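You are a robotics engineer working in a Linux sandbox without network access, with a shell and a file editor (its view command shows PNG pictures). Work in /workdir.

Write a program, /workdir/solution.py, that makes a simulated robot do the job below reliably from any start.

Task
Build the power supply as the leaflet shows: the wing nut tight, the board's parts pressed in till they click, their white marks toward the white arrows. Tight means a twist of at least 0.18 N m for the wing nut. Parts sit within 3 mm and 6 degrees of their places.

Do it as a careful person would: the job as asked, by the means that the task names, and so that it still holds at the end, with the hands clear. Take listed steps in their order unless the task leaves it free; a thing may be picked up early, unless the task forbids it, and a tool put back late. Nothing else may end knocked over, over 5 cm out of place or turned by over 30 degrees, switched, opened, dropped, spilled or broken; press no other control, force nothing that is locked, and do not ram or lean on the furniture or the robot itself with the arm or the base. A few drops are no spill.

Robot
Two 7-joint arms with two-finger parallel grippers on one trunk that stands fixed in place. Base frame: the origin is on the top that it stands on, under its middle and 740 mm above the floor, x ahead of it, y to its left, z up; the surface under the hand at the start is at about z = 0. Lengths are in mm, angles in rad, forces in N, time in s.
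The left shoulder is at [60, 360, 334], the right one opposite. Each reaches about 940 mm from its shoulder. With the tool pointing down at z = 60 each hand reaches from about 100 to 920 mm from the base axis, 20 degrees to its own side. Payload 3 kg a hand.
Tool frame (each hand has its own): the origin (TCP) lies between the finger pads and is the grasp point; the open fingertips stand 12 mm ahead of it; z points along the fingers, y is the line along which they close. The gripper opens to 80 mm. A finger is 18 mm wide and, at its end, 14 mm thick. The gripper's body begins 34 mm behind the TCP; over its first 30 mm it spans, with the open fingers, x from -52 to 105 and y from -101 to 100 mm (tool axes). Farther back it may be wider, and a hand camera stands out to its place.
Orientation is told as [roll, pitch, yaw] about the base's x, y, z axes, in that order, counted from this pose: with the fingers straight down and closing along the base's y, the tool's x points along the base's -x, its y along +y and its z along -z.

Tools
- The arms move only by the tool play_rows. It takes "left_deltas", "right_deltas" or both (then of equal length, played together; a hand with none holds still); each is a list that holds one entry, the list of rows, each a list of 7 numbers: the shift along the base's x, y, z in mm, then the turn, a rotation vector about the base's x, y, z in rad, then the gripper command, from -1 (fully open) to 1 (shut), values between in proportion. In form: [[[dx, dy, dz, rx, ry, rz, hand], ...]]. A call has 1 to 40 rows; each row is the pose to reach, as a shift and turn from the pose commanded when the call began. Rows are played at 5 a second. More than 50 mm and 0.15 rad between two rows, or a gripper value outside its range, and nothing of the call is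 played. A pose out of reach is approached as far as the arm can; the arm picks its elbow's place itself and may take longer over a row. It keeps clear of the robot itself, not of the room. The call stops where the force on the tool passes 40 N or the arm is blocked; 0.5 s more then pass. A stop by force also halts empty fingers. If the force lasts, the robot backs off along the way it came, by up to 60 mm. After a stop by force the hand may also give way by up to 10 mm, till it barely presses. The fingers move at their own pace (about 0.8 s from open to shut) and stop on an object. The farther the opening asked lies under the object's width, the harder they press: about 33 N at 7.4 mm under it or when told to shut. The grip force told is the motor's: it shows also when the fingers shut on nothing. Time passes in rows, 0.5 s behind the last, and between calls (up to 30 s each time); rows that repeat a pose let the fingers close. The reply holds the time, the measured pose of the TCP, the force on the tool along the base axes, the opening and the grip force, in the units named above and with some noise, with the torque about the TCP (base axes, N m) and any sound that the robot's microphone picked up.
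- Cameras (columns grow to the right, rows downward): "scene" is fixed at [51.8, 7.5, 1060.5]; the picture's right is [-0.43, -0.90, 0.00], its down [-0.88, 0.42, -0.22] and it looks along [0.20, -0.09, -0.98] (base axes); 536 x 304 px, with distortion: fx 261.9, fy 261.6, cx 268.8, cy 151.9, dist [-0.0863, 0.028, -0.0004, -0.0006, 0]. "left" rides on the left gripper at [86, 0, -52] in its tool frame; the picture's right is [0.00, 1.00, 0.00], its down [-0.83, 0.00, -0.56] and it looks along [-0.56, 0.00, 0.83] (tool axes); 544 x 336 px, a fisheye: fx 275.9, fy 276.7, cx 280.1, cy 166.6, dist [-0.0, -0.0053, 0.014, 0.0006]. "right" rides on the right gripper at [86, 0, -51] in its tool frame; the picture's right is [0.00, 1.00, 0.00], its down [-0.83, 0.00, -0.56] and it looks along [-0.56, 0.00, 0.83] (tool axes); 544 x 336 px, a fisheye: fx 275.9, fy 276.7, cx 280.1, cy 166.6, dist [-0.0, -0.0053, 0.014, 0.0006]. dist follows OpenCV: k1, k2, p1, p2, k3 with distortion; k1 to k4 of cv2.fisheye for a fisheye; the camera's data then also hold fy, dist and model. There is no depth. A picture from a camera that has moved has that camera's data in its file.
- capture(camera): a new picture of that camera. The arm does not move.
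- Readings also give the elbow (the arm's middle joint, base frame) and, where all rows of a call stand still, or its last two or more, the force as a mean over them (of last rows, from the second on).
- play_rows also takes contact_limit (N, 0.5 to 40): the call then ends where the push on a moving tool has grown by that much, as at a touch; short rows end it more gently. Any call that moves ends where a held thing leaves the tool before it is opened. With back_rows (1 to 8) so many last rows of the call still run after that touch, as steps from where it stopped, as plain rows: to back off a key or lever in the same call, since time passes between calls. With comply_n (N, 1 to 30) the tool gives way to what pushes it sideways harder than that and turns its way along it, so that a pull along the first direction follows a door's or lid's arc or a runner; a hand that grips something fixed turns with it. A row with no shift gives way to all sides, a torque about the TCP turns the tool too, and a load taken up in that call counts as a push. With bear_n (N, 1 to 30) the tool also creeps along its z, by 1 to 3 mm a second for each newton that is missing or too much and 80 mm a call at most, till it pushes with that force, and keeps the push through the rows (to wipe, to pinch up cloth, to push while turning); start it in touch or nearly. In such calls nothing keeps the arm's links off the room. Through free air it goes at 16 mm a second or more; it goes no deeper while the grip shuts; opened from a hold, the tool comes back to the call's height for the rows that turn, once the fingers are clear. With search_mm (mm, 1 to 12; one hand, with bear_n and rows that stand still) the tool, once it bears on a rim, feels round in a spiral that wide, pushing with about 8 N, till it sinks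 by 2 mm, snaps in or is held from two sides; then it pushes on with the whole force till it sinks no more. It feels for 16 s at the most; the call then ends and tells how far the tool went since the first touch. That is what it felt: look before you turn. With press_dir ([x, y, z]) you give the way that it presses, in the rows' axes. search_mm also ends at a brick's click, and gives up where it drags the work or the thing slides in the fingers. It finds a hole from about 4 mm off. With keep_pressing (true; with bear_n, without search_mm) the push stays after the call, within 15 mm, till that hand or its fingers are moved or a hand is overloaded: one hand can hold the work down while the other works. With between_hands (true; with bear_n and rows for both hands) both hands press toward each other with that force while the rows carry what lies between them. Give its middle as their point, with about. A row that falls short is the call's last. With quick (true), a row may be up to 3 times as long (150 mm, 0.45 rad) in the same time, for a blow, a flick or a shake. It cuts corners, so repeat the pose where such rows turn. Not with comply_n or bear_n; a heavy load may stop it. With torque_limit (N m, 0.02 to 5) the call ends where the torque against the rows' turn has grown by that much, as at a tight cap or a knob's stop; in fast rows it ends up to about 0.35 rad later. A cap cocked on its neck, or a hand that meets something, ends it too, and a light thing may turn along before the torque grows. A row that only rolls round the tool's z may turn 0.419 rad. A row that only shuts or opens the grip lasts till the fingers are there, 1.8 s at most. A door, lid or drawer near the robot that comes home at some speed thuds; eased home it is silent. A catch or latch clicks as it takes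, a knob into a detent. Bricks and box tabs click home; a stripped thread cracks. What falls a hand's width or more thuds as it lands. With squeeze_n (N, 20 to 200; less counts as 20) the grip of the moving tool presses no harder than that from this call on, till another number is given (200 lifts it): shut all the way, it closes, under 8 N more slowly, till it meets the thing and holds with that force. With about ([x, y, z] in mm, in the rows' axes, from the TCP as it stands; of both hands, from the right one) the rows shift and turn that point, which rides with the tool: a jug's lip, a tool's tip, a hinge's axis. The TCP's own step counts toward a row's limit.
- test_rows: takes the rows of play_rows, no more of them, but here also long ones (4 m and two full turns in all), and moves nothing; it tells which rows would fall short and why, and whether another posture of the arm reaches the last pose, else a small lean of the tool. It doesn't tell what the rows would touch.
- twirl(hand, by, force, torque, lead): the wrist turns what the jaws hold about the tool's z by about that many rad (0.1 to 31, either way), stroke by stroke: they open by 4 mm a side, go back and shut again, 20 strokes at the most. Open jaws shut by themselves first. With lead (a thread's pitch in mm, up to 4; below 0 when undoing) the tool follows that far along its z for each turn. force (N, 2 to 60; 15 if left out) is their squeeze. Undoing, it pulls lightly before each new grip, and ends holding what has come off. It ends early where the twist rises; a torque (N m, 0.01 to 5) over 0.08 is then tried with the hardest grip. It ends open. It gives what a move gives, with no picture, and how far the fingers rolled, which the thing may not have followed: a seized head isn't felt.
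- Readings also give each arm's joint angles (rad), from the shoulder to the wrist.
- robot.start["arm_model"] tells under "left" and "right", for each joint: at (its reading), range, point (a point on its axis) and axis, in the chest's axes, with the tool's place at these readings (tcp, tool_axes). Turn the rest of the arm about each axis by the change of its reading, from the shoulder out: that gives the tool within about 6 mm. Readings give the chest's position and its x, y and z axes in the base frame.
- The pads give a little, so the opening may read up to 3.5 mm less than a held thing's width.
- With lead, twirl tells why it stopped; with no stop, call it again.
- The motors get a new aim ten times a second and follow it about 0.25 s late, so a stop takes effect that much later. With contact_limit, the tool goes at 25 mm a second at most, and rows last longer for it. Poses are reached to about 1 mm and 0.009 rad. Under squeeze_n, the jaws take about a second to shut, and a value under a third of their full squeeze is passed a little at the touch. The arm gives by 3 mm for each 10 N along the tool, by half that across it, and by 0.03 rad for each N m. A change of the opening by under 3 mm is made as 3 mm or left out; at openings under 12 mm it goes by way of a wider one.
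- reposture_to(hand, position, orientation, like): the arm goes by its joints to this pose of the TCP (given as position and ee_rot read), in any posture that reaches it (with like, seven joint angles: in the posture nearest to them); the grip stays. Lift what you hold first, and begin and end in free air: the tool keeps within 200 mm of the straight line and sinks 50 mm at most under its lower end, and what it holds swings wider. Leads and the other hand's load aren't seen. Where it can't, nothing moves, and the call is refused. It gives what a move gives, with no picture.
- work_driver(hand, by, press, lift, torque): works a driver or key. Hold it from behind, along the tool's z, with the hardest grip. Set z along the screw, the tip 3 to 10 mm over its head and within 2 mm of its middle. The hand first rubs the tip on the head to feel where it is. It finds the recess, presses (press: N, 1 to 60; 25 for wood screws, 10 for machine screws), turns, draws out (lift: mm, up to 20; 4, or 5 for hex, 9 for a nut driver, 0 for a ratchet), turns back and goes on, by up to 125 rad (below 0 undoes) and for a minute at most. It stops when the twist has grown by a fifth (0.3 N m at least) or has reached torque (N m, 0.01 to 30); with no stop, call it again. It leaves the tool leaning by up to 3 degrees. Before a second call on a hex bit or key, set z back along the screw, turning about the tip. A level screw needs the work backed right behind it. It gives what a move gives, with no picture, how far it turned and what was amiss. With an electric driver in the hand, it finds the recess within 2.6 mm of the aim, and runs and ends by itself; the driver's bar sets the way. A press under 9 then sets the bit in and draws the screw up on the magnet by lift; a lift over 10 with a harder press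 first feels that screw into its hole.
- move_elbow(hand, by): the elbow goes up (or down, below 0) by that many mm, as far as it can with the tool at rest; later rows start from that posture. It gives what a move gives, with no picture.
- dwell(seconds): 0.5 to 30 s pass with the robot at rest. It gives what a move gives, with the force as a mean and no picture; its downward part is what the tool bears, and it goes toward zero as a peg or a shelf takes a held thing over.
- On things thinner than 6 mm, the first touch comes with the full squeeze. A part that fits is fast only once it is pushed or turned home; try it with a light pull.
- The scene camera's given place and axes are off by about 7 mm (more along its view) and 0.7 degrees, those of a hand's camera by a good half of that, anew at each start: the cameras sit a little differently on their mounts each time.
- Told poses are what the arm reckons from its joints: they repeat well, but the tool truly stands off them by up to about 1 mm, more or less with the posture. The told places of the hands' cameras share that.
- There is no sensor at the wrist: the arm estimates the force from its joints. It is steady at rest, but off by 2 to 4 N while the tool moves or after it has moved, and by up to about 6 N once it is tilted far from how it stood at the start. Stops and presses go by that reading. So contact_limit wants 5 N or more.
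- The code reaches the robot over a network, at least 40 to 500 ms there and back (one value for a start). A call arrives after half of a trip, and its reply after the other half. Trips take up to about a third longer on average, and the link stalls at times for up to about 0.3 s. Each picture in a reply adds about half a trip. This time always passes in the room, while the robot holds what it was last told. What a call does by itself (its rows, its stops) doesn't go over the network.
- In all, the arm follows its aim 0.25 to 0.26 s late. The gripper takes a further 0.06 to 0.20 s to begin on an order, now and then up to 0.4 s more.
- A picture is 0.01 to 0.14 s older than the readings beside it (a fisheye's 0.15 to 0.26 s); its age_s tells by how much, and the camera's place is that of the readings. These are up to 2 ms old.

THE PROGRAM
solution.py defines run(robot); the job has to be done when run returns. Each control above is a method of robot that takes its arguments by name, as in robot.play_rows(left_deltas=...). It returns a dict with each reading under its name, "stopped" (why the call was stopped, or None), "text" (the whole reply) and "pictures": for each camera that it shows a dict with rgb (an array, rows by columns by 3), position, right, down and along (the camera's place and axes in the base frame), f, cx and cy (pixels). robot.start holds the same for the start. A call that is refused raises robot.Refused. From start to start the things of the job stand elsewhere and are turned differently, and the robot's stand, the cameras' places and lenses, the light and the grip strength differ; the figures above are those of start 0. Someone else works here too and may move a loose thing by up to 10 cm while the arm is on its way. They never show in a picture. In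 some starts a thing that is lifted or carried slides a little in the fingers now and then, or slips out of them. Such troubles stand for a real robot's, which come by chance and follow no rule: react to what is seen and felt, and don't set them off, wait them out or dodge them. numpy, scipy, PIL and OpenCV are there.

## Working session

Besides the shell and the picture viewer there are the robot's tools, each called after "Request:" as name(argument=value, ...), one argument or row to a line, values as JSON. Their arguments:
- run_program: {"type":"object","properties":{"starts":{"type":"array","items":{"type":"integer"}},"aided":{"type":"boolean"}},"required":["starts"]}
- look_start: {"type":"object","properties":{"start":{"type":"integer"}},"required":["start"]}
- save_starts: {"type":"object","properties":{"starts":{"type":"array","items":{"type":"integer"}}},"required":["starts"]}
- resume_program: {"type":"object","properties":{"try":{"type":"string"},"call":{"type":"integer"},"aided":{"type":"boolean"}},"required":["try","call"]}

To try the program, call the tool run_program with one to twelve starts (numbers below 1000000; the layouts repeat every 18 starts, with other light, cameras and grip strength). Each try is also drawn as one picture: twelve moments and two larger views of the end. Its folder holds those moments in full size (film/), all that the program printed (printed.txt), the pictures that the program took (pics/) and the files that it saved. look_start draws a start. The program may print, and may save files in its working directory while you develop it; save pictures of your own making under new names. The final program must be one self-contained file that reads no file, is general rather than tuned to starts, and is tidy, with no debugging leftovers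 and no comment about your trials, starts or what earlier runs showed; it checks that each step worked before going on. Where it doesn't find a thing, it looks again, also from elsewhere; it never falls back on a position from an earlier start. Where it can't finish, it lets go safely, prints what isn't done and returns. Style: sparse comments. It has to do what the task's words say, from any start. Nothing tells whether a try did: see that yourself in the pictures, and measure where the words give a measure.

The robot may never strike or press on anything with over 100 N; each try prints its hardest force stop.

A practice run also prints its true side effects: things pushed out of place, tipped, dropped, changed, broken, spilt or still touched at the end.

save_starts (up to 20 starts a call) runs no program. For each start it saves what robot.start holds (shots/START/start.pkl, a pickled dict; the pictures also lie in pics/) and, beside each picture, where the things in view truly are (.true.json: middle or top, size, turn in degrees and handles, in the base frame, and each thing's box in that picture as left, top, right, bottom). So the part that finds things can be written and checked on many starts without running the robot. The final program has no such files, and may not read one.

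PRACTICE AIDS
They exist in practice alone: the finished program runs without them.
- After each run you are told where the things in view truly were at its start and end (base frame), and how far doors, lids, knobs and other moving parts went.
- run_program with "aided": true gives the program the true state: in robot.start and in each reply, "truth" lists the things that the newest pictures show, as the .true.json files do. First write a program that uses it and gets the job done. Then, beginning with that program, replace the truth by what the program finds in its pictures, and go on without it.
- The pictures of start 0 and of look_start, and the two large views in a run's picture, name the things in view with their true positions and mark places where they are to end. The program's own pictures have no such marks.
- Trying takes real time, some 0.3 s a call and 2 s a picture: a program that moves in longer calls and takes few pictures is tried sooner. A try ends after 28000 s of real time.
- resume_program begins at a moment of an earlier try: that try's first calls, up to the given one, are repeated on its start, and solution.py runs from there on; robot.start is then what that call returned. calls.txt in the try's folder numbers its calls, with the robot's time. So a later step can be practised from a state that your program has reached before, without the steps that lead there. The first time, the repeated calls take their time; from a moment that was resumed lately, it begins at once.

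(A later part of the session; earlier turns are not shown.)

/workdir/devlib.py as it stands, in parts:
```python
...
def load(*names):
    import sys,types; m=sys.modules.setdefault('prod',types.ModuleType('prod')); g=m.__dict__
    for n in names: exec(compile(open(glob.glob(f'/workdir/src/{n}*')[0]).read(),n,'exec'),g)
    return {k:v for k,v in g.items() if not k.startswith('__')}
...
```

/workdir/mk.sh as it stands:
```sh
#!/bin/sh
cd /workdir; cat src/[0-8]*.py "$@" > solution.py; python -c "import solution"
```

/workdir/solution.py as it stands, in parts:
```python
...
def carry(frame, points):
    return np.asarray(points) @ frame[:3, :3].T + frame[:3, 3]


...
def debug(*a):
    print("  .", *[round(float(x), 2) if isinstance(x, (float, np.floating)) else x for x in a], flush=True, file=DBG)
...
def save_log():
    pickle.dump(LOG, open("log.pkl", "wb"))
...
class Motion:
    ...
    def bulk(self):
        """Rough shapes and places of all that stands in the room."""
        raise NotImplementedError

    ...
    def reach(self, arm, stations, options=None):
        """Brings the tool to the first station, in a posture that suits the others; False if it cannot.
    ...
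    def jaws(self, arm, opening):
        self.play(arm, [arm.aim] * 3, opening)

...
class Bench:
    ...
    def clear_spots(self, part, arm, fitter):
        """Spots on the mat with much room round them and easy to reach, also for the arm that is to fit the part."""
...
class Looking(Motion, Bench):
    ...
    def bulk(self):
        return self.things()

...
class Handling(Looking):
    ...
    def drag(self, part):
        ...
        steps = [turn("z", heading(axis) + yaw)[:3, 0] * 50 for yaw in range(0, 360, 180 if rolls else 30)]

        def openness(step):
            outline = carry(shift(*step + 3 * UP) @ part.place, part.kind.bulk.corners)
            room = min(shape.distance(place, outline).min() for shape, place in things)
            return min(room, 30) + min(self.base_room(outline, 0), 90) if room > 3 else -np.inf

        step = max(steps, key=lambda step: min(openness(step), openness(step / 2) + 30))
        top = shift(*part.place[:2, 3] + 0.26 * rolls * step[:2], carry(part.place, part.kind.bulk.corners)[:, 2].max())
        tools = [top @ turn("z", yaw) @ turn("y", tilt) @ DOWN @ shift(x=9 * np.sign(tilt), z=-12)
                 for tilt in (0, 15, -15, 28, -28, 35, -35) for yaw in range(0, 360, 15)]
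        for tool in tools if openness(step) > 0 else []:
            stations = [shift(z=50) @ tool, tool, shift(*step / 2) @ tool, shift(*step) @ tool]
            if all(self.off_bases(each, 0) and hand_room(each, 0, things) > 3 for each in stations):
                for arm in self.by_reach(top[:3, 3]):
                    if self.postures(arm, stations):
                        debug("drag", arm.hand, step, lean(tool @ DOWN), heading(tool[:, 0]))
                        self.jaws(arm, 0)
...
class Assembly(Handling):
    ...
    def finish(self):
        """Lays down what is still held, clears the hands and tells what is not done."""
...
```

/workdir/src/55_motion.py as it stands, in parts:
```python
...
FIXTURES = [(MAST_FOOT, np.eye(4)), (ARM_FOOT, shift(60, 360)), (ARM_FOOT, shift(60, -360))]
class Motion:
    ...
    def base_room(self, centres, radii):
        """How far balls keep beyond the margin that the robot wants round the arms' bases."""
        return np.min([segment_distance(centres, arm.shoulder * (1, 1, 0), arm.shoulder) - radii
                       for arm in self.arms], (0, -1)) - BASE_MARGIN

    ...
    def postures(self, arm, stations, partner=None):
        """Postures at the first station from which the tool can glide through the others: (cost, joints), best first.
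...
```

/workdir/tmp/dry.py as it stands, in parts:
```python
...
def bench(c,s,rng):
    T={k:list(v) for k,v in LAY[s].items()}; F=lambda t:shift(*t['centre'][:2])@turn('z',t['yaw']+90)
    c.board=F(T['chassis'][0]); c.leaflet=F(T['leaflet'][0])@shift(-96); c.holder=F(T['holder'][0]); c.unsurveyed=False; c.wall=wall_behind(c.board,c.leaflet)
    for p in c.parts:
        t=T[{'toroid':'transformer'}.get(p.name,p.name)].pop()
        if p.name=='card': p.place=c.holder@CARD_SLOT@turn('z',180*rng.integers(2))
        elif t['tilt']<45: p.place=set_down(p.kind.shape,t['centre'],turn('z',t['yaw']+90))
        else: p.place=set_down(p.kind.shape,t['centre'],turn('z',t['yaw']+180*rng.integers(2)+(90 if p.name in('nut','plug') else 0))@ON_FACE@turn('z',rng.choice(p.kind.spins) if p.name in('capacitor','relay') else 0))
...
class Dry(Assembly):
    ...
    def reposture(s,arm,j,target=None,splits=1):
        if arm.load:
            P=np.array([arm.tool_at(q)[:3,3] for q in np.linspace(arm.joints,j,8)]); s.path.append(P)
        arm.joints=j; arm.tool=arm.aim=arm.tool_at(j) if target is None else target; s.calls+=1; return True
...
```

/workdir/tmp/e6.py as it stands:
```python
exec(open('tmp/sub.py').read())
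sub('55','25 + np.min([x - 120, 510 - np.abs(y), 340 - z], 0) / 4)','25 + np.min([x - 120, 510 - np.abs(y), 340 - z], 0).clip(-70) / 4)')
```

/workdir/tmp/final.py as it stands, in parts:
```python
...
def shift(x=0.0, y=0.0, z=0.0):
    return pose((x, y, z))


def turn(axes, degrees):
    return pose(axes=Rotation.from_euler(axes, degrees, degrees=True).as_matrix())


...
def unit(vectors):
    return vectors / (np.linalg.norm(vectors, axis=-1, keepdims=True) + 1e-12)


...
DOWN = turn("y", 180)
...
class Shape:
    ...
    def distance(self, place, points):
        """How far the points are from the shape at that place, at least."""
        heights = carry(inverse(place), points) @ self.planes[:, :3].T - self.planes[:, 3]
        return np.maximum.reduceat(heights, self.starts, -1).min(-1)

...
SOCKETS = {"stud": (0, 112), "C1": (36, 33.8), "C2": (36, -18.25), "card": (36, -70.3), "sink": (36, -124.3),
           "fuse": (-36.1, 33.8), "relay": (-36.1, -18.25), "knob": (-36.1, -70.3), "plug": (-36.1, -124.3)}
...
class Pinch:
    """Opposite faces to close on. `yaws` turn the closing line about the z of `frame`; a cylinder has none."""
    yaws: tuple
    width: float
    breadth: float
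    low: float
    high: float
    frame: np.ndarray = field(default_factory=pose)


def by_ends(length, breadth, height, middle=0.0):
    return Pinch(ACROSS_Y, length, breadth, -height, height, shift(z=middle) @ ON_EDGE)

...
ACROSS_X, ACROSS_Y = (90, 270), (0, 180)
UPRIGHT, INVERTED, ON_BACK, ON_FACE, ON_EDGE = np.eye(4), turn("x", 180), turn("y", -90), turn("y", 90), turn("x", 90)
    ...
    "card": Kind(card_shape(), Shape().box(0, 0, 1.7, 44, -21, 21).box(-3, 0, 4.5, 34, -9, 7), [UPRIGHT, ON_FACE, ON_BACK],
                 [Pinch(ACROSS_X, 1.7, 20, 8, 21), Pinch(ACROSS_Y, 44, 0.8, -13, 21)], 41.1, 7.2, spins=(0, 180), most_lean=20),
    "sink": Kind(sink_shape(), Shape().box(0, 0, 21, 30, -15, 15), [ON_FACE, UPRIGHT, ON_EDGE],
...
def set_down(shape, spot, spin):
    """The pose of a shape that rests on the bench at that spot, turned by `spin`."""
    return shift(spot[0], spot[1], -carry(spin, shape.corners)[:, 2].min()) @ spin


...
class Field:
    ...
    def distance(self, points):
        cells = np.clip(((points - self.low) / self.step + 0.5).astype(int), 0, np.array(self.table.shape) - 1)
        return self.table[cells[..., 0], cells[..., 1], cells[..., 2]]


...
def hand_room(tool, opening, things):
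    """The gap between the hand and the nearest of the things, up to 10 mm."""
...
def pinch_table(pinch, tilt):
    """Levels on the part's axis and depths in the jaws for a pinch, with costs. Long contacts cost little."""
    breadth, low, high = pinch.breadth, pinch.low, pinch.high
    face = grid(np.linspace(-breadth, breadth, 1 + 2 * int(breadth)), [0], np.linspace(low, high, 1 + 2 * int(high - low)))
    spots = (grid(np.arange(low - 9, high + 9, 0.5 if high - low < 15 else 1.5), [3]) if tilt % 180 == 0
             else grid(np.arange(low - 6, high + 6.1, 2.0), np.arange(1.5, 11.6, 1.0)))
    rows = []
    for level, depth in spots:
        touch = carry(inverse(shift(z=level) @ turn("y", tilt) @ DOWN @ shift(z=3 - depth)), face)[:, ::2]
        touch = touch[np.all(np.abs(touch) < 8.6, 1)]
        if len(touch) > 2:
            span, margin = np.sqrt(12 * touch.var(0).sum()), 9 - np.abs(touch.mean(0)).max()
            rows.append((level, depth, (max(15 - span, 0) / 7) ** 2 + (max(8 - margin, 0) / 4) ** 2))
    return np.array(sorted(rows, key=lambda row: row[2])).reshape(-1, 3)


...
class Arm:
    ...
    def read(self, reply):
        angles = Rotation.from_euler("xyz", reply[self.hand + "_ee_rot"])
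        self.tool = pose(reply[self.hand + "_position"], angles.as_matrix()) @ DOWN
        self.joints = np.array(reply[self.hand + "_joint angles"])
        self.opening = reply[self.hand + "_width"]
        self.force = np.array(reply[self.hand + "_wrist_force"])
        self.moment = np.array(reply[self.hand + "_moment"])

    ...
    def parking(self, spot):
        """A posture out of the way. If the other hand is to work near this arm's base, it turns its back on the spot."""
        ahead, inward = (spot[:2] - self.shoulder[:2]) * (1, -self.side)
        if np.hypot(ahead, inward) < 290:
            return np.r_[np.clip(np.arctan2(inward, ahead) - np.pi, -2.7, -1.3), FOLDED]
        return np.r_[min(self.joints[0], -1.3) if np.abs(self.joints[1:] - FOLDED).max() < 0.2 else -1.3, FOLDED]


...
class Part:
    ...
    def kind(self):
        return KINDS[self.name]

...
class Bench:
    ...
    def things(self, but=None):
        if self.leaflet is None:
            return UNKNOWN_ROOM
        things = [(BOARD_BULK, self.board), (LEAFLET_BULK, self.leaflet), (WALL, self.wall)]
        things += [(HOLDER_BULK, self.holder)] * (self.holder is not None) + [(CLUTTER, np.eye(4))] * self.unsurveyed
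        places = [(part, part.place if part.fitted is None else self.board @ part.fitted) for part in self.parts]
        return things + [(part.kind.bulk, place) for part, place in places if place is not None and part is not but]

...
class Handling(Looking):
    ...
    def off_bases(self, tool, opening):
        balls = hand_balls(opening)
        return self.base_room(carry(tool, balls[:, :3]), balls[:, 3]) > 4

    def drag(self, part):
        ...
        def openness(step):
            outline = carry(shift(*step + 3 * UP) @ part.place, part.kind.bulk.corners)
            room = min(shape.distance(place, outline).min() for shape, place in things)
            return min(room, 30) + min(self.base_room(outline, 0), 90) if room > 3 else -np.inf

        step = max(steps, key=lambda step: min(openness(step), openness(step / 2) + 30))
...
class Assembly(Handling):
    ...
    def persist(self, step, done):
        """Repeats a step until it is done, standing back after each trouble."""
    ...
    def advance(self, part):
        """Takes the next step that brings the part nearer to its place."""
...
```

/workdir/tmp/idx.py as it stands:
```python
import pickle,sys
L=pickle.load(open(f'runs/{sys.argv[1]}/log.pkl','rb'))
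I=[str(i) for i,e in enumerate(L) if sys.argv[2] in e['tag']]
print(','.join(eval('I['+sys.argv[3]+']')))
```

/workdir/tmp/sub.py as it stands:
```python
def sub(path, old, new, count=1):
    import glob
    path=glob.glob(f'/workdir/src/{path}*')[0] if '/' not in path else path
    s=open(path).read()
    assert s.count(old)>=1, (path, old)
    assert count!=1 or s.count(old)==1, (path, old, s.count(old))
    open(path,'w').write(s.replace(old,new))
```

```bash
cd /workdir && cat src/55_motion.py; cat src/15_debug.py; cat tmp/dry.py
```

```text
# ---------------------------------------------------------------- moving

MAST = np.array([[10, 0, 70], [-172, 0, 900]], float)
CEILING, BACK, SIDE_TABLES = 870, -560, Shape(1e3).box(0, 1740, 4000, 2000, 0, 290).box(0, -1740, 4000, 2000, 0, 290)
MAST_FOOT = Shape(12).box(-10, 0, 165, 60, 0, 100, "other").rod(0, 0, 100, 0, 60, "other")
ARM_FOOT = Shape(12).rod(0, 0, 150, 0, 150, taper=0.85).box(-85, 0, 140, 190, 0, 25).box(-70, 0, 140, 130, 0, 130)
ARM_TRUNK = Shape(1e3).rod(0, 0, 190, 0, 400).box(-85, 0, 150, 220, 0, 130)
FIXTURES = [(MAST_FOOT, np.eye(4)), (ARM_FOOT, shift(60, 360)), (ARM_FOOT, shift(60, -360))]


class Motion:
    """Moves the arms without touching the room, the things on the bench or each other."""

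    def __init__(self, robot):
        self.robot = robot
        self.arms = [Arm(hand, robot.start) for hand in HANDS]
        self.random = np.random.default_rng(0)
        self.reply, self.clicked = robot.start, False

    def bulk(self):
        """Rough shapes and places of all that stands in the room."""
        raise NotImplementedError

    def other(self, arm):
        return self.arms[1 - self.arms.index(arm)]

    def call(self, control, **arguments):
        try:
            self.reply = getattr(self.robot, control)(**arguments)
        except self.robot.Refused as refusal:
            raise Refusal(str(refusal)) from None
        self.clicked |= any(line.startswith("heard") and ("snap" in line or "click" in line)
                            for line in self.reply["text"].splitlines())
        readings = self.robot.dwell(seconds=1.5) if "left the tool" in self.reply["text"] else self.reply
        for arm in self.arms:
            arm.read(readings)
            if any(f"the {arm.hand} " in line and "leant on" in line for line in self.reply["text"].splitlines()):
                arm.refused.append(arm.joints)
        "heard" in self.reply["text"] and debug("HEARD", said(self))
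        for arm in self.arms:
            if arm.load and arm.opening < 0.4:
                debug("SLIPPED", said(self), arm.tool[:3, 3])
                arm.load, arm.aim = None, arm.tool
                raise Lost("it slipped out of the jaws")

    def fixed_distance(self, points):
        room = [points[..., 2], CEILING - points[..., 2], points[..., 0] - BACK, segment_distance(points, *MAST) - 30]
        return np.min(room + [shape.distance(place, points) for shape, place in
                              FIXTURES + [(SIDE_TABLES, np.eye(4))] + self.bulk()], 0)

    def base_room(self, centres, radii):
        """How far balls keep beyond the margin that the robot wants round the arms' bases."""
        return np.min([segment_distance(centres, arm.shoulder * (1, 1, 0), arm.shoulder) - radii
                       for arm in self.arms], (0, -1)) - BASE_MARGIN

    def clearance(self, arm, joints, with_hand=True, partner=None):
        """The room that the arm has in each posture. `partner` is a planned posture of the other arm.

        The robot wants a margin between its links. The hand's room at the things is left out unless `with_hand`."""
        mate, joints = self.other(arm), np.atleast_2d(joints)
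        (centres, radii), (theirs, their_radii) = arm.balls(joints), mate.balls(mate.joints if partner is None else partner)

        def gaps(first, others, sizes):
            return ball_gaps(centres[:, first:], radii[first:], others, sizes).min(1) - LINK_MARGIN

        outer = slice(FIRST_FREE, None if with_hand else FIRST_HAND)
        room = [(self.fixed_distance(centres[:, outer]) - radii[outer]).min(1),
                gaps(FIRST_FREE, theirs[:, :FIRST_HAND - 1], their_radii[:FIRST_HAND - 1]),
                gaps(FIRST_FOREARM, centres[:, :10], radii[:10]), gaps(FIRST_WRIST, centres[:, 10:15], radii[10:15]),
                ball_gaps(centres[:, outer], radii[outer], theirs[:, FIRST_HAND - 1:], their_radii[FIRST_HAND - 1:]).min(1)]
        wrist = slice(FIRST_WRIST, -1 if arm.load else None)
        room.append(self.base_room(centres[:, wrist], radii[wrist]))
        return np.min(room + [np.abs(joints - refused).max(1) * 200 - 25 for refused in arm.refused], 0)

    def postures(self, arm, stations, partner=None):
        """Postures at the first station from which the tool can glide through the others: (cost, joints), best first.

        The other arm is taken to be parked, unless `partner` gives its posture."""
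        partner = self.other(arm).parking(stations[0][:3, 3]) if partner is None else partner
        seeds = self.random.uniform(arm.low, arm.high, (150, 7))
        seeds[:60, [1, 3, 5]] = self.random.normal((0, 2.2, 1), 0.4, (60, 3))
        seeds[:60, [0, 2, 4]] *= 0.4
        seeds[60:120, 1:6] = self.random.normal(np.repeat(CRAMPED, 20, 0), (0.3, 0.4, 0.1, 0.3, 0.2))
        seeds[60:120:2, [2, 4]] *= -1
        seeds[0] = arm.joints
        first, good, nimble = arm.solve(stations[0], seeds)
        first, nimble = first[good], nimble[good]
        if not len(first):
            return []
        joints, slack = first, np.minimum(first - arm.low, arm.high - first)
        room = self.clearance(arm, first, partner=partner)
        for before, station in zip(stations, stations[1:]):
            distance, angle = gap(before, station)
            for step in blend(before, station, int(max(distance / 50, angle / 25)) + 1):
                moved, good, now_nimble = arm.solve(step, joints, 12)
                good &= np.abs(moved - joints).max(1) < 0.7
                joints, nimble = moved, np.minimum(nimble, now_nimble)
                slack = np.minimum(slack, np.minimum(joints - arm.low, arm.high - joints))
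                room = np.minimum(room, np.where(good, self.clearance(arm, joints, False, partner), -1))
        cost = (12 * np.sum(np.maximum(0.45 - slack, 0) ** 2, 1) + 60 * np.maximum(0.2 - nimble, 0) ** 2
                + (np.maximum(40 - room, 0) / 30) ** 2 + 0.04 * np.sum((first - arm.joints) ** 2, 1)
                + 0.12 * np.sum(first[:, [2, 4]] ** 2, 1) + 0.05 * first[:, 0] ** 2)
        order = [k for k in np.argsort(cost) if room[k] > 3 and slack[k].min() > 0.1 and nimble[k] > 0.04]
        return [(cost[k], first[k]) for k in order]

    def carrying_room(self, arm, joints):
        """Like the clearance, but it also keeps the load low over the mat, where it is found again if it slips."""
        x, y, z = arm.balls(joints)[0][:, -1].T
        return np.minimum(self.clearance(arm, joints), 25 + np.min([x - 120, 510 - np.abs(y), 340 - z], 0).clip(-70) / 4)

    def route(self, arm, goal, room, attempts):
        """Joint angles to pass on a clear way to the goal, or None."""
        ends = np.array([arm.joints, goal])
        tight = room(arm, ends)

        def free(first, last):
            line = np.linspace(first, last, int(np.abs(last - first).max() / 0.03) + 2)
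            away = np.abs(line[:, None] - ends).max(2)
            needed = np.minimum(25, (np.minimum(tight, 25) - 2 + 40 * np.maximum(away - 0.1, 0)).min(1))
            return all(np.all(room(arm, line[k::4]) > needed[k::4]) for k in (0, 2, 1, 3) if k < len(line))

        if free(*ends):
            return [goal]
        trees = [[(ends[0], None)], [(ends[1], None)]]
        for attempt in range(attempts):
            grown, target = trees[attempt % 2], trees[1 - attempt % 2]
            wish = np.clip(self.random.normal(ends[0] + self.random.random() * (ends[1] - ends[0]),
                                              0.3 + attempt / 400), arm.low + 0.1, arm.high - 0.1)
            near = min(grown, key=lambda node: np.sum((node[0] - wish) ** 2))
            node = (near[0] + (wish - near[0]) * min(1, 0.7 / np.abs(wish - near[0]).max()), near)
            if not free(near[0], node[0]):
                continue
            grown.append(node)
            across = min(target, key=lambda other: np.sum((other[0] - node[0]) ** 2))
            if free(node[0], across[0]):
                head, tail = (node, across) if attempt % 2 == 0 else (across, node)
                way = lineage(head)[::-1] + lineage(tail)
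                short = [0]
                while short[-1] < len(way) - 1:
                    here = short[-1]
                    short.append(next(k for k in range(len(way) - 1, here, -1)
                                      if k == here + 1 or free(way[here], way[k])))
                return [way[k] for k in short[1:]]
        return None

    def travel(self, arm, goal, target=None):
        """Goes to a posture through free air; False if there is no way."""
        for _ in range(3):
            way = arm.load and self.route(arm, goal, self.carrying_room, 500) or self.route(arm, goal, self.clearance, 1200)
            if way is None:
                debug("no route", arm.joints, goal)
                return False
            stops = np.vstack([np.linspace(first, last, int(np.abs((last - first) * SWING).max()) + 2)[1:]
                               for first, last in zip([arm.joints] + way, way)])
            if all(self.reposture(arm, joints, target if k == len(stops) - 1 else None)
                   for k, joints in enumerate(stops)):
                return True
        return False

    def reposture(self, arm, joints, target=None, splits=1):
        target = arm.tool_at(joints) if target is None else target
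        axes = (target @ DOWN)[:3, :3]
        angles = [np.arctan2(axes[2, 1], axes[2, 2]), -np.arcsin(np.clip(axes[2, 0], -1, 1)), np.arctan2(axes[1, 0], axes[0, 0])]
        try:
            self.call("reposture_to", hand=arm.hand, position=target[:3, 3].tolist(),
                      orientation=[float(angle) for angle in angles], like=joints.tolist())
        except Refusal:
            debug("refused", arm.hand, arm.joints, joints, self.other(arm).joints, self.clearance(arm, joints))
            arm.refused += [joints] * (splits == 0)
            return (splits > 0 and self.reposture(arm, (arm.joints + joints) / 2, None, splits - 1)
                    and self.reposture(arm, joints, target, splits - 1))
        arrived = gap(arm.tool, target)[0] < 4 and not self.reply["stopped"]
        (not arrived or np.abs(arm.joints - joints).max() > 0.2) and debug("reposture off", arm.hand, self.reply["stopped"], gap(arm.tool, target), arm.joints - joints, joints)
        arm.aim = target if arrived else arm.tool
        if self.reply["stopped"]:
            raise Trouble("the arm met something on its way")
        return arrived

    def reach(self, arm, stations, options=None):
        """Brings the tool to the first station, in a posture that suits the others; False if it cannot.

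        The other arm makes way, unless it holds something."""
        mate, tried = self.other(arm), []
        options = self.postures(arm, stations, mate.joints if mate.load else None) if options is None else options
        if options and not mate.load:
            self.park(mate, stations[0][:3, 3])
        for _, joints in options:
            if len(tried) < 3 and all(np.abs(joints - old).max() > 0.8 for old in tried):
                if self.travel(arm, joints, stations[0]):
                    return True
                tried.append(joints)
        return False

    def park(self, arm, spot=np.zeros(3)):
        """Takes the arm out of the way of the other one, which is to work at that spot."""
        goal = arm.parking(spot)
        if np.abs(arm.joints - goal).max() > 0.2 and not self.travel(arm, goal):
            self.glide(arm, shift(z=60) @ arm.aim)
            self.travel(arm, goal)

    def play(self, arm, targets, opening=None, **options):
        """Plays one row for each pose. Gives why the call was stopped, or None."""
        if opening is not None:
            arm.asked = opening
        grip = float(np.clip(1 - arm.asked / 40, -1, 1))
        rows = [[*(target[:3, 3] - arm.aim[:3, 3]).tolist(),
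                 *Rotation.from_matrix(target[:3, :3] @ arm.aim[:3, :3].T).as_rotvec().tolist(), grip]
                for target in targets]
        self.call("play_rows", **{arm.hand + "_deltas": [rows]}, **options)
        distance, angle = gap(arm.tool, targets[-1])
        astray = self.reply["stopped"] or "bear_n" in options or distance > 6 or angle > 2
        astray and not options and debug("astray", self.reply["stopped"], distance, angle, arm.joints)
        arm.aim = arm.tool if astray else targets[-1]
        return self.reply["stopped"]

    def glide(self, arm, target, step=30, opening=None, **options):
        """Moves the tool in a straight line, by `step` in each row. Tells whether it got there."""
        distance, angle = gap(arm.aim, target)
        count = min(int(max(distance / step, angle / 7)) + 1, 38)
        self.play(arm, blend(arm.aim, target, count) + [target], opening, **options)
        return arm.aim is target

    def move(self, arm, target, step=30):
        if not self.glide(arm, target, step):
            raise Trouble("the hand did not get where it should")

    def jaws(self, arm, opening):
        self.play(arm, [arm.aim] * 3, opening)

    def look(self, arm):
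        shot = self.robot.capture(camera=arm.hand)
        picture = shot["pictures"][arm.hand]
        tool = pose(arm.tool[:3, 3], camera_pose(picture)[:3, :3] @ TOLD_MOUNT[:3, :3].T)
        view = View(picture, arm.hand, tool, arm.mount, arm.opening, arm.balance)
        record(view, picture, self, shot)
        return view


LINK_MARGIN, BASE_MARGIN = 15, 99
CRAMPED = [(0.3, -0.8, 2.7, 1.8, 0.3), (0.5, 0.3, 2.7, 2.6, -0.25), (1.4, -1.1, 2.7, 1.4, 1.8)]    # for work near the base
SWING = np.array([1.1, 1.1, 1.1, 1.1, 0.8, 0.8, 0.3])
TOLD_MOUNT = shift(86.5, 0, -51.7) @ turn("y", -34.2) @ turn("z", 90)


def blend(first, last, count):
    turning = Rotation.from_matrix(last[:3, :3] @ first[:3, :3].T).as_rotvec()
    return [pose(first[:3, 3] + (last[:3, 3] - first[:3, 3]) * share,
                 Rotation.from_rotvec(turning * share).as_matrix() @ first[:3, :3])
            for share in np.arange(1, count + 1) / count]


def lineage(node):
    return [] if node is None else [node[0]] + lineage(node[1])


def viewpoint(spot, yaw, tilt, distance):
    """The tool's pose at which the camera looks at the spot, `tilt` degrees off the vertical."""
    camera = turn("z", yaw) @ turn("y", 34.2 - tilt) @ DOWN @ pose(axes=TOLD_MOUNT[:3, :3])
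    return shift(*spot) @ camera @ shift(z=-distance) @ inverse(TOLD_MOUNT)

import pickle, time, traceback
np.set_printoptions(precision=2, suppress=True, linewidth=170)
LOG = []
TAG = [""]
np.set_printoptions(legacy="1.25")
DBG = open("dbg.txt", "w") if __name__ not in ("prod",) else None
def debug(*a):
    print("  .", *[round(float(x), 2) if isinstance(x, (float, np.floating)) else x for x in a], flush=True, file=DBG)
def record(view, picture, cell, shot):
    LOG.append(dict(tag=TAG[0], pic=picture, hand=view.hand, tool=view.tool, mount=view.mount, opening=view.opening, joints=cell.arms[HANDS.index(view.hand)].joints, told=cell.arms[HANDS.index(view.hand)].tool, truth=cell.reply.get("truth"), time=cell.reply["time"], balance=cell.arms[HANDS.index(view.hand)].balance, board=getattr(cell, "board", None), load=[a.load and (a.load.part.name, a.load.held) for a in cell.arms], tools=[(a.tool, a.opening) for a in cell.arms], parts=[(p.name, p.place, p.fitted) for p in cell.parts], fixed=(cell.leaflet, cell.holder)))
    TRUTH[:] = LOG[-1]["truth"] = shot.get("truth") or []
def save_log():
    pickle.dump(LOG, open("log.pkl", "wb"))
TRUTH = []
def truly(part, place):
    name = {"toroid": "transformer"}.get(part.name, part.name)
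    near = [(place[:3, 3] - t["centre"], t.get("yaw"), t.get("tilt")) for t in TRUTH if t["name"].split()[-1] == name]
    return min(near, key=lambda n: np.linalg.norm(n[0])) if near else None
def degs(frame):
    return untwist(frame) * [1, 1, 1, 57.3, 57.3, 57.3]
def said(cell):
    return [l[:150] for l in cell.reply["text"].splitlines() if not l.startswith(("left", "right", "time", "chest", "head", "truth"))][:4]
"""kinematic dry run of the install loop with perfect vision"""
import sys,time; sys.path.insert(0,'/workdir')
import devlib
from devlib import *
globals().update(load('70','75','80'))
import prod
S=pickle.load(open('shots/0/start.pkl','rb')); LAY=pickle.load(open('tmp/layouts.pkl','rb'))
def bench(c,s,rng):
    T={k:list(v) for k,v in LAY[s].items()}; F=lambda t:shift(*t['centre'][:2])@turn('z',t['yaw']+90)
    c.board=F(T['chassis'][0]); c.leaflet=F(T['leaflet'][0])@shift(-96); c.holder=F(T['holder'][0]); c.unsurveyed=False; c.wall=wall_behind(c.board,c.leaflet)
    for p in c.parts:
        t=T[{'toroid':'transformer'}.get(p.name,p.name)].pop()
        if p.name=='card': p.place=c.holder@CARD_SLOT@turn('z',180*rng.integers(2))
        elif t['tilt']<45: p.place=set_down(p.kind.shape,t['centre'],turn('z',t['yaw']+90))
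        else: p.place=set_down(p.kind.shape,t['centre'],turn('z',t['yaw']+180*rng.integers(2)+(90 if p.name in('nut','plug') else 0))@ON_FACE@turn('z',rng.choice(p.kind.spins) if p.name in('capacitor','relay') else 0))
class R: start=S
class V: hiding=[]
class Dry(Assembly):
    calls=0; notes=[]; path=[]
    def reposture(s,arm,j,target=None,splits=1):
        if arm.load:
            P=np.array([arm.tool_at(q)[:3,3] for q in np.linspace(arm.joints,j,8)]); s.path.append(P)
        arm.joints=j; arm.tool=arm.aim=arm.tool_at(j) if target is None else target; s.calls+=1; return True
    def play(s,arm,targets,opening=None,**o):
        if opening is not None: arm.asked=opening; arm.opening=opening or 20
        for t in targets:
            q,g,_=arm.solve(t,arm.joints)
            if not g[0]: s.notes.append('short:'+sys._getframe(2).f_code.co_name+str(sys._getframe(2).f_lineno)); arm.aim=arm.tool; return
            arm.joints=q[0]; arm.tool=t
        arm.aim=targets[-1]; s.calls+=1
    def look(s,arm): v=V(); v.hand=arm.hand; return v
    def inspect(s,part):
        v,arm=s.close_views(part,part.place); s.notes.append(f'v{arm.hand[0]}{len(v)}'); return arm
    def sight(s,*a): pass
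    def verify(s,*a): pass
    def check_load(s,arm): arm.load.doubtful=False; return V()
    def close_in(s,arm,part,place,grasp,*a):
        HB=hand_balls(40); k=min((segment_distance(carry(place@grasp.tool,HB[:,:3]),a.shoulder*(1,1,0),a.shoulder)-HB[:,3]).min() for a in s.arms)
        if k<106: s.notes.append(f'K{k:.0f}')
        s.move(arm,place@grasp.tool); grasp=grasp.squared or grasp; arm.opening=grasp.width; return inverse(grasp.tool)
    def press(s,arm,goal):
        f=-arm.load.held[0,0]
        if f<arm.load.part.kind.mark_seen: s.notes.append(f'hid{f:.1f}')
        s.move(arm,goal(0)); return True
    thread=screw=press
    def search(s,part): raise Trouble('search')
verbose=len(sys.argv)>3
for s in eval(sys.argv[1]):
    c=Dry(R); bench(c,s%18,np.random.default_rng(s)); out=[]
    def dbg(*a):
        if verbose: print(*a)
        if a[0]=='plan': c.notes.append(a[1][5:8]+a[2][0].upper()+(str(a[3][3]) if len(a[3])>3 else ''))
        if a[0] in('TROUBLE','no route'): c.notes.append(str(a[-1])[:20] if a[0]=='TROUBLE' else 'noroute')
        if a[0]=='drag': c.notes.append(f'drag{a[1][0]}{a[2][:2].round()}{a[3]:.0f}/{a[4]:.0f}')
        if a[0]=='lay': c.notes.append(f'lay{a[2]}')
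    prod.debug=dbg; prod.MOST_STEPS=6
    for a in c.arms: c.reposture(a,a.parking(np.zeros(3)))
    for part in c.parts:
        if len(sys.argv)<3 or sys.argv[2]=='all' or part.name in sys.argv[2]:
            t=time.time(); c.notes=[]; c.calls=0; c.path=[]
            try: c.persist(lambda: c.advance(part), lambda: part.fitted is not None)
            except Failure as e: c.notes.append('FAILED')
            for a in c.arms: a.load=None
            if c.path:
                P=np.vstack(c.path); y0=abs(P[0,1])
                if np.abs(P[:,1]).max()>max(500,y0+25) or P[:,2].max()>400 or P[:,0].min()<min(110,P[0,0]-25): c.notes+=[f'SWING y{y0:.0f}->{np.abs(P[:,1]).max():.0f} z{P[:,2].max():.0f} x{P[:,0].min():.0f} n{len(c.path)}','','']
            if len(c.notes)>2 or time.time()-t>25 or len(sys.argv)>2: out.append(f"{part.name[:4]} {' '.join(c.notes)} {time.time()-t:.0f}s")
        part.place=None; part.fitted=shift(*SOCKETS[part.socket],part.kind.seated)
    print(s,' | '.join(out),flush=True)
```

```bash
cd /workdir && grep -n -m1 -B6 -A3 "stops so far: 1" runs/032_start38/dbg.txt | cut -c1-260; echo; grep -n -m1 -B8 -A3 "stops so far: 2" runs/032_start38/dbg.txt | cut -c1-260;  echo; grep -n -m1 -B8 -A3 "stops so far: 3" runs/032_start38/dbg.txt | cut -c1-260; echo ----; grep -n "astray \|stops so far" runs/032_start37/dbg.txt | grep -v "astray None" | cut -c1-260 | head; cat runs/032_start38/printed.txt | tail -5
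```

```text
354-  . marks [0. 0. 0.]
355-  . forces [-1.8  1.8 -0.8] [-0.4 -0.3 -0.7]
356-  . load 43.0 0.86 0.86  [ 0.    0.07 -0.06] 0.51 [ 0.86  0.15 -0.84] 0.33 (array([0.7 , 2.01, 1.55]), 3.0, 46)
357-  . refused right [ 1.2  -0.2  -0.53  2.5   2.04  0.03 -1.26] [ 1.64  0.16 -0.56  2.66  2.23 -0.28 -1.17] [-1.27 -0.15 -0.02  2.05 -0.01  1.2   0.01] [9.71]
358-  . load 43.0 0.89 0.89  [0.   0.03 0.04] 0.29 [ 0.08  0.04 -0.03] 0.4 (array([ 2.51, -0.31, -0.76]), -90.0, 0)
359-  . board 0.88 [-0.2   0.22 -0.27 -0.03  0.12 -0.01]
360-  . load 43.0 0.7 0.71  [-0.02 -0.02 -0.2 ] 0.16 [-0.12 -0.03 -0.1 ] 0.18 (array([2.64, 0.08, 0.03]), -90.0, 0)
361-  . board 0.8 [ 0.33 -0.26  0.41  0.08 -0.05  0.06]
362:  . touch 4.52 [-0.97  0.03] [-1.1 -0.5 -3.8] ['stops so far: 2, the hardest at 40 N', "stopped in row 6 (right hand): the force on the tool changed by as much as was asked; the commanded pose now lies on the row's line, as far along as t"]
363-  . HEARD ['heard: snap', 'stops so far: 2, the hardest at 40 N']
364-  . press -0.27 [0.63 0.02] [-1.9  1.4 30.2] 43.0 ['heard: snap', 'stops so far: 2, the hardest at 40 N']
365-  . astray None 8.37 0.54 [ 1.94  0.46 -0.79  2.68  2.13  0.   -0.9 ]

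561-  . marks [0. 0. 0.]
562-  . forces [ 0.3 -0.1 -0.8] [-0.8  1.2 -0.2]
563-  . load 27.1 0.84 0.85  [-0.04 -0.14  0.35] 0.49 [-0.03 -0.13  0.34] 0.53 (array([ 0.08,  0.56, -0.57]), -55.0, 58)
564-  . load 27.1 0.83 0.83  [-0.03  0.17  0.17] 0.32 [-0.6   0.2   0.63] 0.39 (array([-0.03,  0.66, -0.29]), -90.0, 1)
565-  . board 0.88 [ 0.33  0.08 -0.17 -0.03  0.14 -0.03]
566-  . load 27.1 0.83 0.83  [-0.04  0.13  0.08] 0.29 [-0.57  0.13  0.54] 0.28 (array([ 0.4 ,  0.18, -0.37]), -90.0, 1)
567-  . board 0.86 [ 0.25 -0.19  0.06  0.05  0.08 -0.06]
568-  . touch 6.94 [0.33 0.6 ] [0.4 0.7 0.4] ['stops so far: 2, the hardest at 40 N', "stopped in row 6 (left hand): the force on the tool changed by as much as was asked; the commanded pose now lies on the row's line, as far along as th"]
569:  . HEARD ['heard: snap', 'stops so far: 3, the hardest at 40 N', 'stopped in row 4 (left hand): the force on the tool passed its limit at 40 N (the readings are from after the stop); the commanded pose is now the mea']
570-  . press 0.64 [0.23 0.11] [0.7 1.4 1. ] 27.1 ['heard: snap', 'stops so far: 3, the hardest at 40 N', 'stopped in row 4 (left hand): the force on the tool passed its limit at 40 N (the readings are from after the stop); the commanded pose is now the mea']
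571-  . board 0.86 [-0.21  0.22  0.   -0.08 -0.05  0.01]
572-  . fitted 0.87 0.52 0.89 [-0.01 -0.35  0.39  0.47 -0.76 -0.05] (array([ 0.46,  0.17, -0.72]), -90.0, 1)
----
The power supply is built.
end 1970.9102478027344 547.138791686 2785.1 622
```

```bash
cd /workdir && cat > tmp/e1.py <<'E'
exec(open('tmp/sub.py').read())
sub('27','''    frame: np.ndarray = field(default_factory=pose)


def by_ends''','''    frame: np.ndarray = field(default_factory=pose)
    least_depth: float = 1.5    # of the faces' middle beyond the TCP


def by_ends''')
sub('27','''[Pinch(ACROSS_X, 1.7, 20, 8, 21), Pinch(ACROSS_Y, 44, 0.8, -13, 21)], 41.1, 7.2, spins=(0, 180), most_lean=20),''',
'''[Pinch(ACROSS_X, 1.7, 20, 8, 21), Pinch(ACROSS_Y, 44, 0.8, -13, 21),
                  Pinch(ACROSS_Y, 33.7, 1.2, -8, 0, shift(-2), 11.5)], 41.1, 7.2, spins=(0, 180), most_lean=20),''')
sub('45','np.arange(1.5, 11.6, 1.0)','np.arange(pinch.least_depth, 11.6, 1.0)')
sub('75','''            return min(room, 30) + min(self.base_room(outline, 0), 90) if room > 3 else -np.inf
''','''            inward = 20 - np.linalg.norm(outline[0, :2] - (350, 0)) / 50
            return min(room, 30) + min(self.base_room(outline, 0), 90) + inward if room > 3 else -np.inf
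''')
E
python tmp/e1.py && cat > tmp/flat.py <<'E'
import sys
src=open('tmp/dry.py').read().split('verbose=len')[0]
exec(src)
rng=np.random.default_rng(int(sys.argv[1]))
for k in range(int(sys.argv[2])):
    s=int(rng.integers(18))
    c=Dry(R); bench(c,s,rng)
    for a in c.arms: c.reposture(a,a.parking(np.zeros(3)))
    for part in c.parts[:6]: part.place=None; part.fitted=shift(*SOCKETS[part.socket],part.kind.seated)
    part=c.parts[6]
    while True:
        xy=rng.uniform((130,-520),(600,520))
        if min(sh.distance(pl,np.array([[*xy,3]]))[0] for sh,pl in c.things(part)+FIXTURES)>35: break
    up=rng.random()<0.7
    z=rng.uniform(-0.6,0.3)
    part.place=shift(z=z)@set_down(part.kind.shape,xy,turn('z',rng.uniform(0,360))@(ON_FACE if up else ON_BACK))
    def dbg(*a):
        if a[0]=='plan': c.notes.append(a[1][5:8]+a[2][0].upper()+str(a[3])+str(a[4].round(1))+f'{a[5]:.1f}')
        if a[0] in('TROUBLE','no route'): c.notes.append(str(a[-1])[:20] if a[0]=='TROUBLE' else 'noroute')
        if a[0]=='drag': c.notes.append(f'drag{a[1][0]}{a[2][:2].round()}{a[3]:.0f}/{a[4]:.0f}')
        if a[0]=='lay': c.notes.append(f'lay{a[2]}')
    prod.debug=dbg; prod.MOST_STEPS=6; c.notes=[]; t=time.time(); h=part.place[2,3]
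    try: c.persist(lambda: c.advance(part), lambda: part.fitted is not None)
    except Failure as e: c.notes.append('FAILED')
    print(s,xy.round(),round(h,1),' '.join(c.notes),f'{time.time()-t:.0f}s',flush=True)
E
nproc; for i in 1 2 3; do OMP_NUM_THREADS=1 python tmp/flat.py $i 8 > tmp/flat$i.txt 2>&1 & done; wait; cat tmp/flat[123].txt
```

```text
2
8 [ 388. -491.] 5.1 vr2 hanR(1, 180, -90)[ 8.5 -0.  -5. ]0.9 7s
7 [ 226. -247.] 4.9 vr2 hanR(1, 180, -80)[ 9.4 -0.  -9.4]1.4 short:pick213 7s
2 [184. 128.] 5.2 vl2 hanL(1, 180, -90)[ 7.5 -0.  -5. ]0.5 9s
2 [252. 353.] 0.7 vl2 movL(2, 0, -100, -35)[-13.3   0.   -2. ]5.0 9s
0 [ 220. -435.] 5.4 vr2 hanR(1, 180, -100)[ 9.4 -0.  -2.6]1.4 13s
14 [ 523. -227.] 0.8 vr2 hanR(2, 0, -90)[-13.5   0.   -8. ]3.8 6s
17 [142. 180.] 5.3 vl2 hanL(1, 180, -100)[ 9.4 -0.  -2.6]1.4 10s
10 [ 207. -130.] 0.9 vr2 hanR(2, 0, -90)[-13.5   0.   -8. ]3.8 4s
15 [ 218. -463.] 0.8 vr2 movR(2, 0, -100, -20)[-13.3   0.   -2. ]4.2 12s
13 [549. 287.] 1.1 vl2 movL(2, 180, 80, -20)[-13.3   0.   -6. ]4.2 10s
10 [409. 377.] 1.1 vl2 hanL(2, 0, -90)[-13.5   0.   -8. ]3.8 5s
12 [ 232. -415.] 0.9 vr2 movR(2, 0, -100, 20)[-13.3   0.   -2. ]4.2 13s
4 [ 211. -332.] 0.4 vr2 dragl[50.  6.]15/45 vr2 hanL(2, 180, 90)[-13.5   0.   -8. ]3.8 16s
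13 [367. 455.] 5.1 vl2 hanL(1, 180, -90)[ 7.5 -0.  -5. ]0.5 11s
3 [269. 444.] 4.6 vl2 hanL(1, 180, -90)[ 8.5 -0.  -5. ]0.9 short:pick213 5s
0 [ 153. -115.] 0.7 vr2 hanR(2, 0, -90)[-13.5   0.   -8. ]3.8 3s
14 [ 355. -354.] 4.7 vr2 hanR(1, 180, -90)[ 8.5 -0.  -5. ]0.9 8s
7 [264. 154.] 0.5 vl2 hanL(2, 0, -90)[-13.5   0.   -8. ]3.8 6s
1 [ 493. -488.] 4.9 vr2 hanR(1, 180, -90)[ 8.5 -0.  -5. ]0.9 6s
8 [479. 231.] 1.0 vl2 movL(2, 0, -100, 20)[-13.3   0.   -2. ]4.2 9s
0 [ 529. -110.] 0.4 vr2 dragr[-16. -47.]0/-165 vr2 movR(2, 180, 90, -35)[-13.5   0.   -8. ]5.5 10s
1 [215. 257.] 5.1 vl2 hanL(1, 180, -100)[ 9.4 -0.  -2.6]1.4 11s
8 [586. 299.] 4.6 vl2 hanL(1, 180, -90)[ 8.5 -0.  -5. ]0.9 7s
10 [529. 484.] 4.8 vl2 hanL(1, 180, -90)[ 8.5 -0.  -5. ]0.9 6s
```

```bash
cd /workdir && cat > tmp/flat2.py <<'E'
import sys
src=open('tmp/flat.py').read()
src=src.replace("s=int(rng.integers(18))","s=34%18").replace("xy=rng.uniform((130,-520),(600,520))","xy=np.array([140.6,263]); break").replace("up=rng.random()<0.7","up=True").replace("turn('z',rng.uniform(0,360))","turn('z',[13,193,103,283][k])")
exec(src)
E
OMP_NUM_THREADS=1 python tmp/flat2.py 1 4; python show.py 032_start34 $(python tmp/idx.py 032_start34 "inspect card" :6) 0
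```

```text
16 [141. 263.] 0.6 vr2 no hand gets at it vr2 no hand gets at it vr2 no hand gets at it vr2 no hand gets at it vr2 no hand gets at it vr2 no hand gets at it FAILED 24s
16 [141. 263.] 0.7 vr2 no hand gets at it vr2 no hand gets at it vr2 no hand gets at it vr2 no hand gets at it vr2 no hand gets at it vr2 no hand gets at it FAILED 26s
16 [141. 263.] 0.6 vr2 no hand gets at it vr2 no hand gets at it vr2 no hand gets at it vr2 no hand gets at it vr2 no hand gets at it vr2 no hand gets at it FAILED 30s
16 [141. 263.] 1.1 vr2 no hand gets at it vr2 no hand gets at it vr2 no hand gets at it vr2 no hand gets at it vr2 no hand gets at it vr2 no hand gets at it FAILED 29s
```

```bash
cd /workdir && grep -n "def hand_balls" -A12 src/*.py; cat > tmp/flat3.py <<'E'
import sys
src=open('tmp/dry.py').read().split('verbose=len')[0]
exec(src)
rng=np.random.default_rng(0)
c=Dry(R); bench(c,16,rng)
for a in c.arms: c.reposture(a,a.parking(np.zeros(3)))
for part in c.parts[:6]: part.place=None; part.fitted=shift(*SOCKETS[part.socket],part.kind.seated)
part=c.parts[6]
things=c.things(part)+FIXTURES
for r in (126,135,145,155):
    xy=np.array([60,360])+r*unit(np.array([81,-97.]))
    top=shift(*xy,6); step=np.r_[50*unit(np.array([81,-97.])),0]
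    n=[0,0,0]
    for tilt in (0, 15, -15, 28, -28, 35, -35):
      for yaw in range(0, 360, 15):
        tool=top @ turn("z", yaw) @ turn("y", tilt) @ DOWN @ shift(x=9 * np.sign(tilt), z=-12)
        st=[shift(z=50) @ tool, tool, shift(*step / 2) @ tool, shift(*step) @ tool]
        if all(c.off_bases(e,0) for e in st):
            n[0]+=1
            if all(hand_room(e,0,things)>3 for e in st):
                n[1]+=1
                n[2]+=any(c.postures(a,st) for a in c.arms)
    print(r,n)
E
OMP_NUM_THREADS=1 python tmp/flat3.py
```

```text
src/50_arm.py:17:def hand_balls(opening):
src/50_arm.py-18-    """Balls (x, y, z, radius) in the tool's frame that enclose the hand."""
src/50_arm.py-19-    balls = [(0, y, z, 27) for y in np.linspace(-84, 84, 7) for z in (-51, -82)]
src/50_arm.py-20-    balls += [(-36, 0, -60, 29), (50, 0, -70, 18), (88, 0, -51, 21), (0, 0, -120, 52)]
src/50_arm.py-21-    balls += [(0, side * (opening / 2 + y), z, r) for side in (-1, 1) for y, z, r in ((7, 3, 15), (17, -20, 18))]
src/50_arm.py-22-    return np.array(balls, float)
src/50_arm.py-23-
src/50_arm.py-24-
src/50_arm.py-25-def ball_gaps(centres, radii, other_centres, other_radii):
src/50_arm.py-26-    """For each of the first balls, the distance from its surface to the nearest of the others."""
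src/50_arm.py-27-    squares = (np.sum(centres ** 2, -1)[..., None] + np.sum(other_centres ** 2, -1)[:, None]
src/50_arm.py-28-               - 2 * centres @ other_centres.transpose(0, 2, 1))
src/50_arm.py-29-    return (np.sqrt(np.abs(squares)) - other_radii).min(-1) - radii
126 [0, 0, 0]
135 [6, 3, 2]
145 [12, 6, 5]
155 [17, 10, 10]
```

```bash
cd /workdir && cat > tmp/e1.py <<'E'
exec(open('tmp/sub.py').read())
sub('75','''        top = shift(*part.place[:2, 3] + 0.26 * rolls * step[:2], carry(part.place, part.kind.bulk.corners)[:, 2].max())
''','''        ahead = 0.26 * step[:2] * (rolls or part.name == "card")
        top = shift(*part.place[:2, 3] + ahead, carry(part.place, part.kind.bulk.corners)[:, 2].max())
''')
E
python tmp/e1.py; OMP_NUM_THREADS=1 python tmp/flat2.py 1 4; cat > exp6.py <<'E'

import traceback, resource
class Drill(Assembly):
    dropped = False
    def fit(self, arm, home, postures):
        part = arm.load.part
        if part.name == "card" and not self.dropped:
            self.dropped = True
            for spot in self.clear_spots(part, arm, arm)[:60:2]:
                if self.reach(arm, [shift(*spot[:2], 110) @ turn("z", 30) @ turn("x", 15) @ DOWN]): break
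            arm.load = None
            return self.jaws(arm, 70)
        return super().fit(arm, home, postures)
def run(robot):
    t0=time.time(); c=Drill(robot)
    c.parts = [c.parts[6]] + c.parts[:6] + c.parts[7:]
    try:
        c.persist(c.survey, lambda: c.first_views)
        part = c.parts[0]
        debug("==", part.name, round(time.process_time()), c.reply["time"])
        c.persist(lambda: c.advance(part), lambda: part.fitted is not None)
    except Exception: print(traceback.format_exc())
    finally:
        c.finish()
        save_log()
    print('end',time.time()-t0,time.process_time(),c.reply['time'],resource.getrusage(resource.RUSAGE_SELF).ru_maxrss//1024)
E
./mk.sh exp6.py; python -c "import ast;ast.parse(open('/workdir/solution.py').read())"
```

```text
16 [141. 263.] 0.6 vr2 dragr[ 34. -37.]28/-75 vl2 dragr[ 34. -37.]0/-90 vl2 movR(2, 180, 90, -20)[-13.5   0.   -8. ]4.8 15s
16 [141. 263.] 0.7 vr2 dragr[ 34. -37.]28/-75 vl2 movR(2, 0, -100, -35)[-13.3   0.   -2. ]5.0 12s
16 [141. 263.] 0.6 vr2 dragr[ 34. -37.]28/-75 vl2 hanR(2, 0, -90)[-13.5   0.  -10. ]4.2 K104 13s
16 [141. 263.] 1.1 vr2 dragr[ 34. -37.]28/-75 vl2 movR(2, 180, 90, -14)[-13.5  14.   -2. ]5.5 K103 12s
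```

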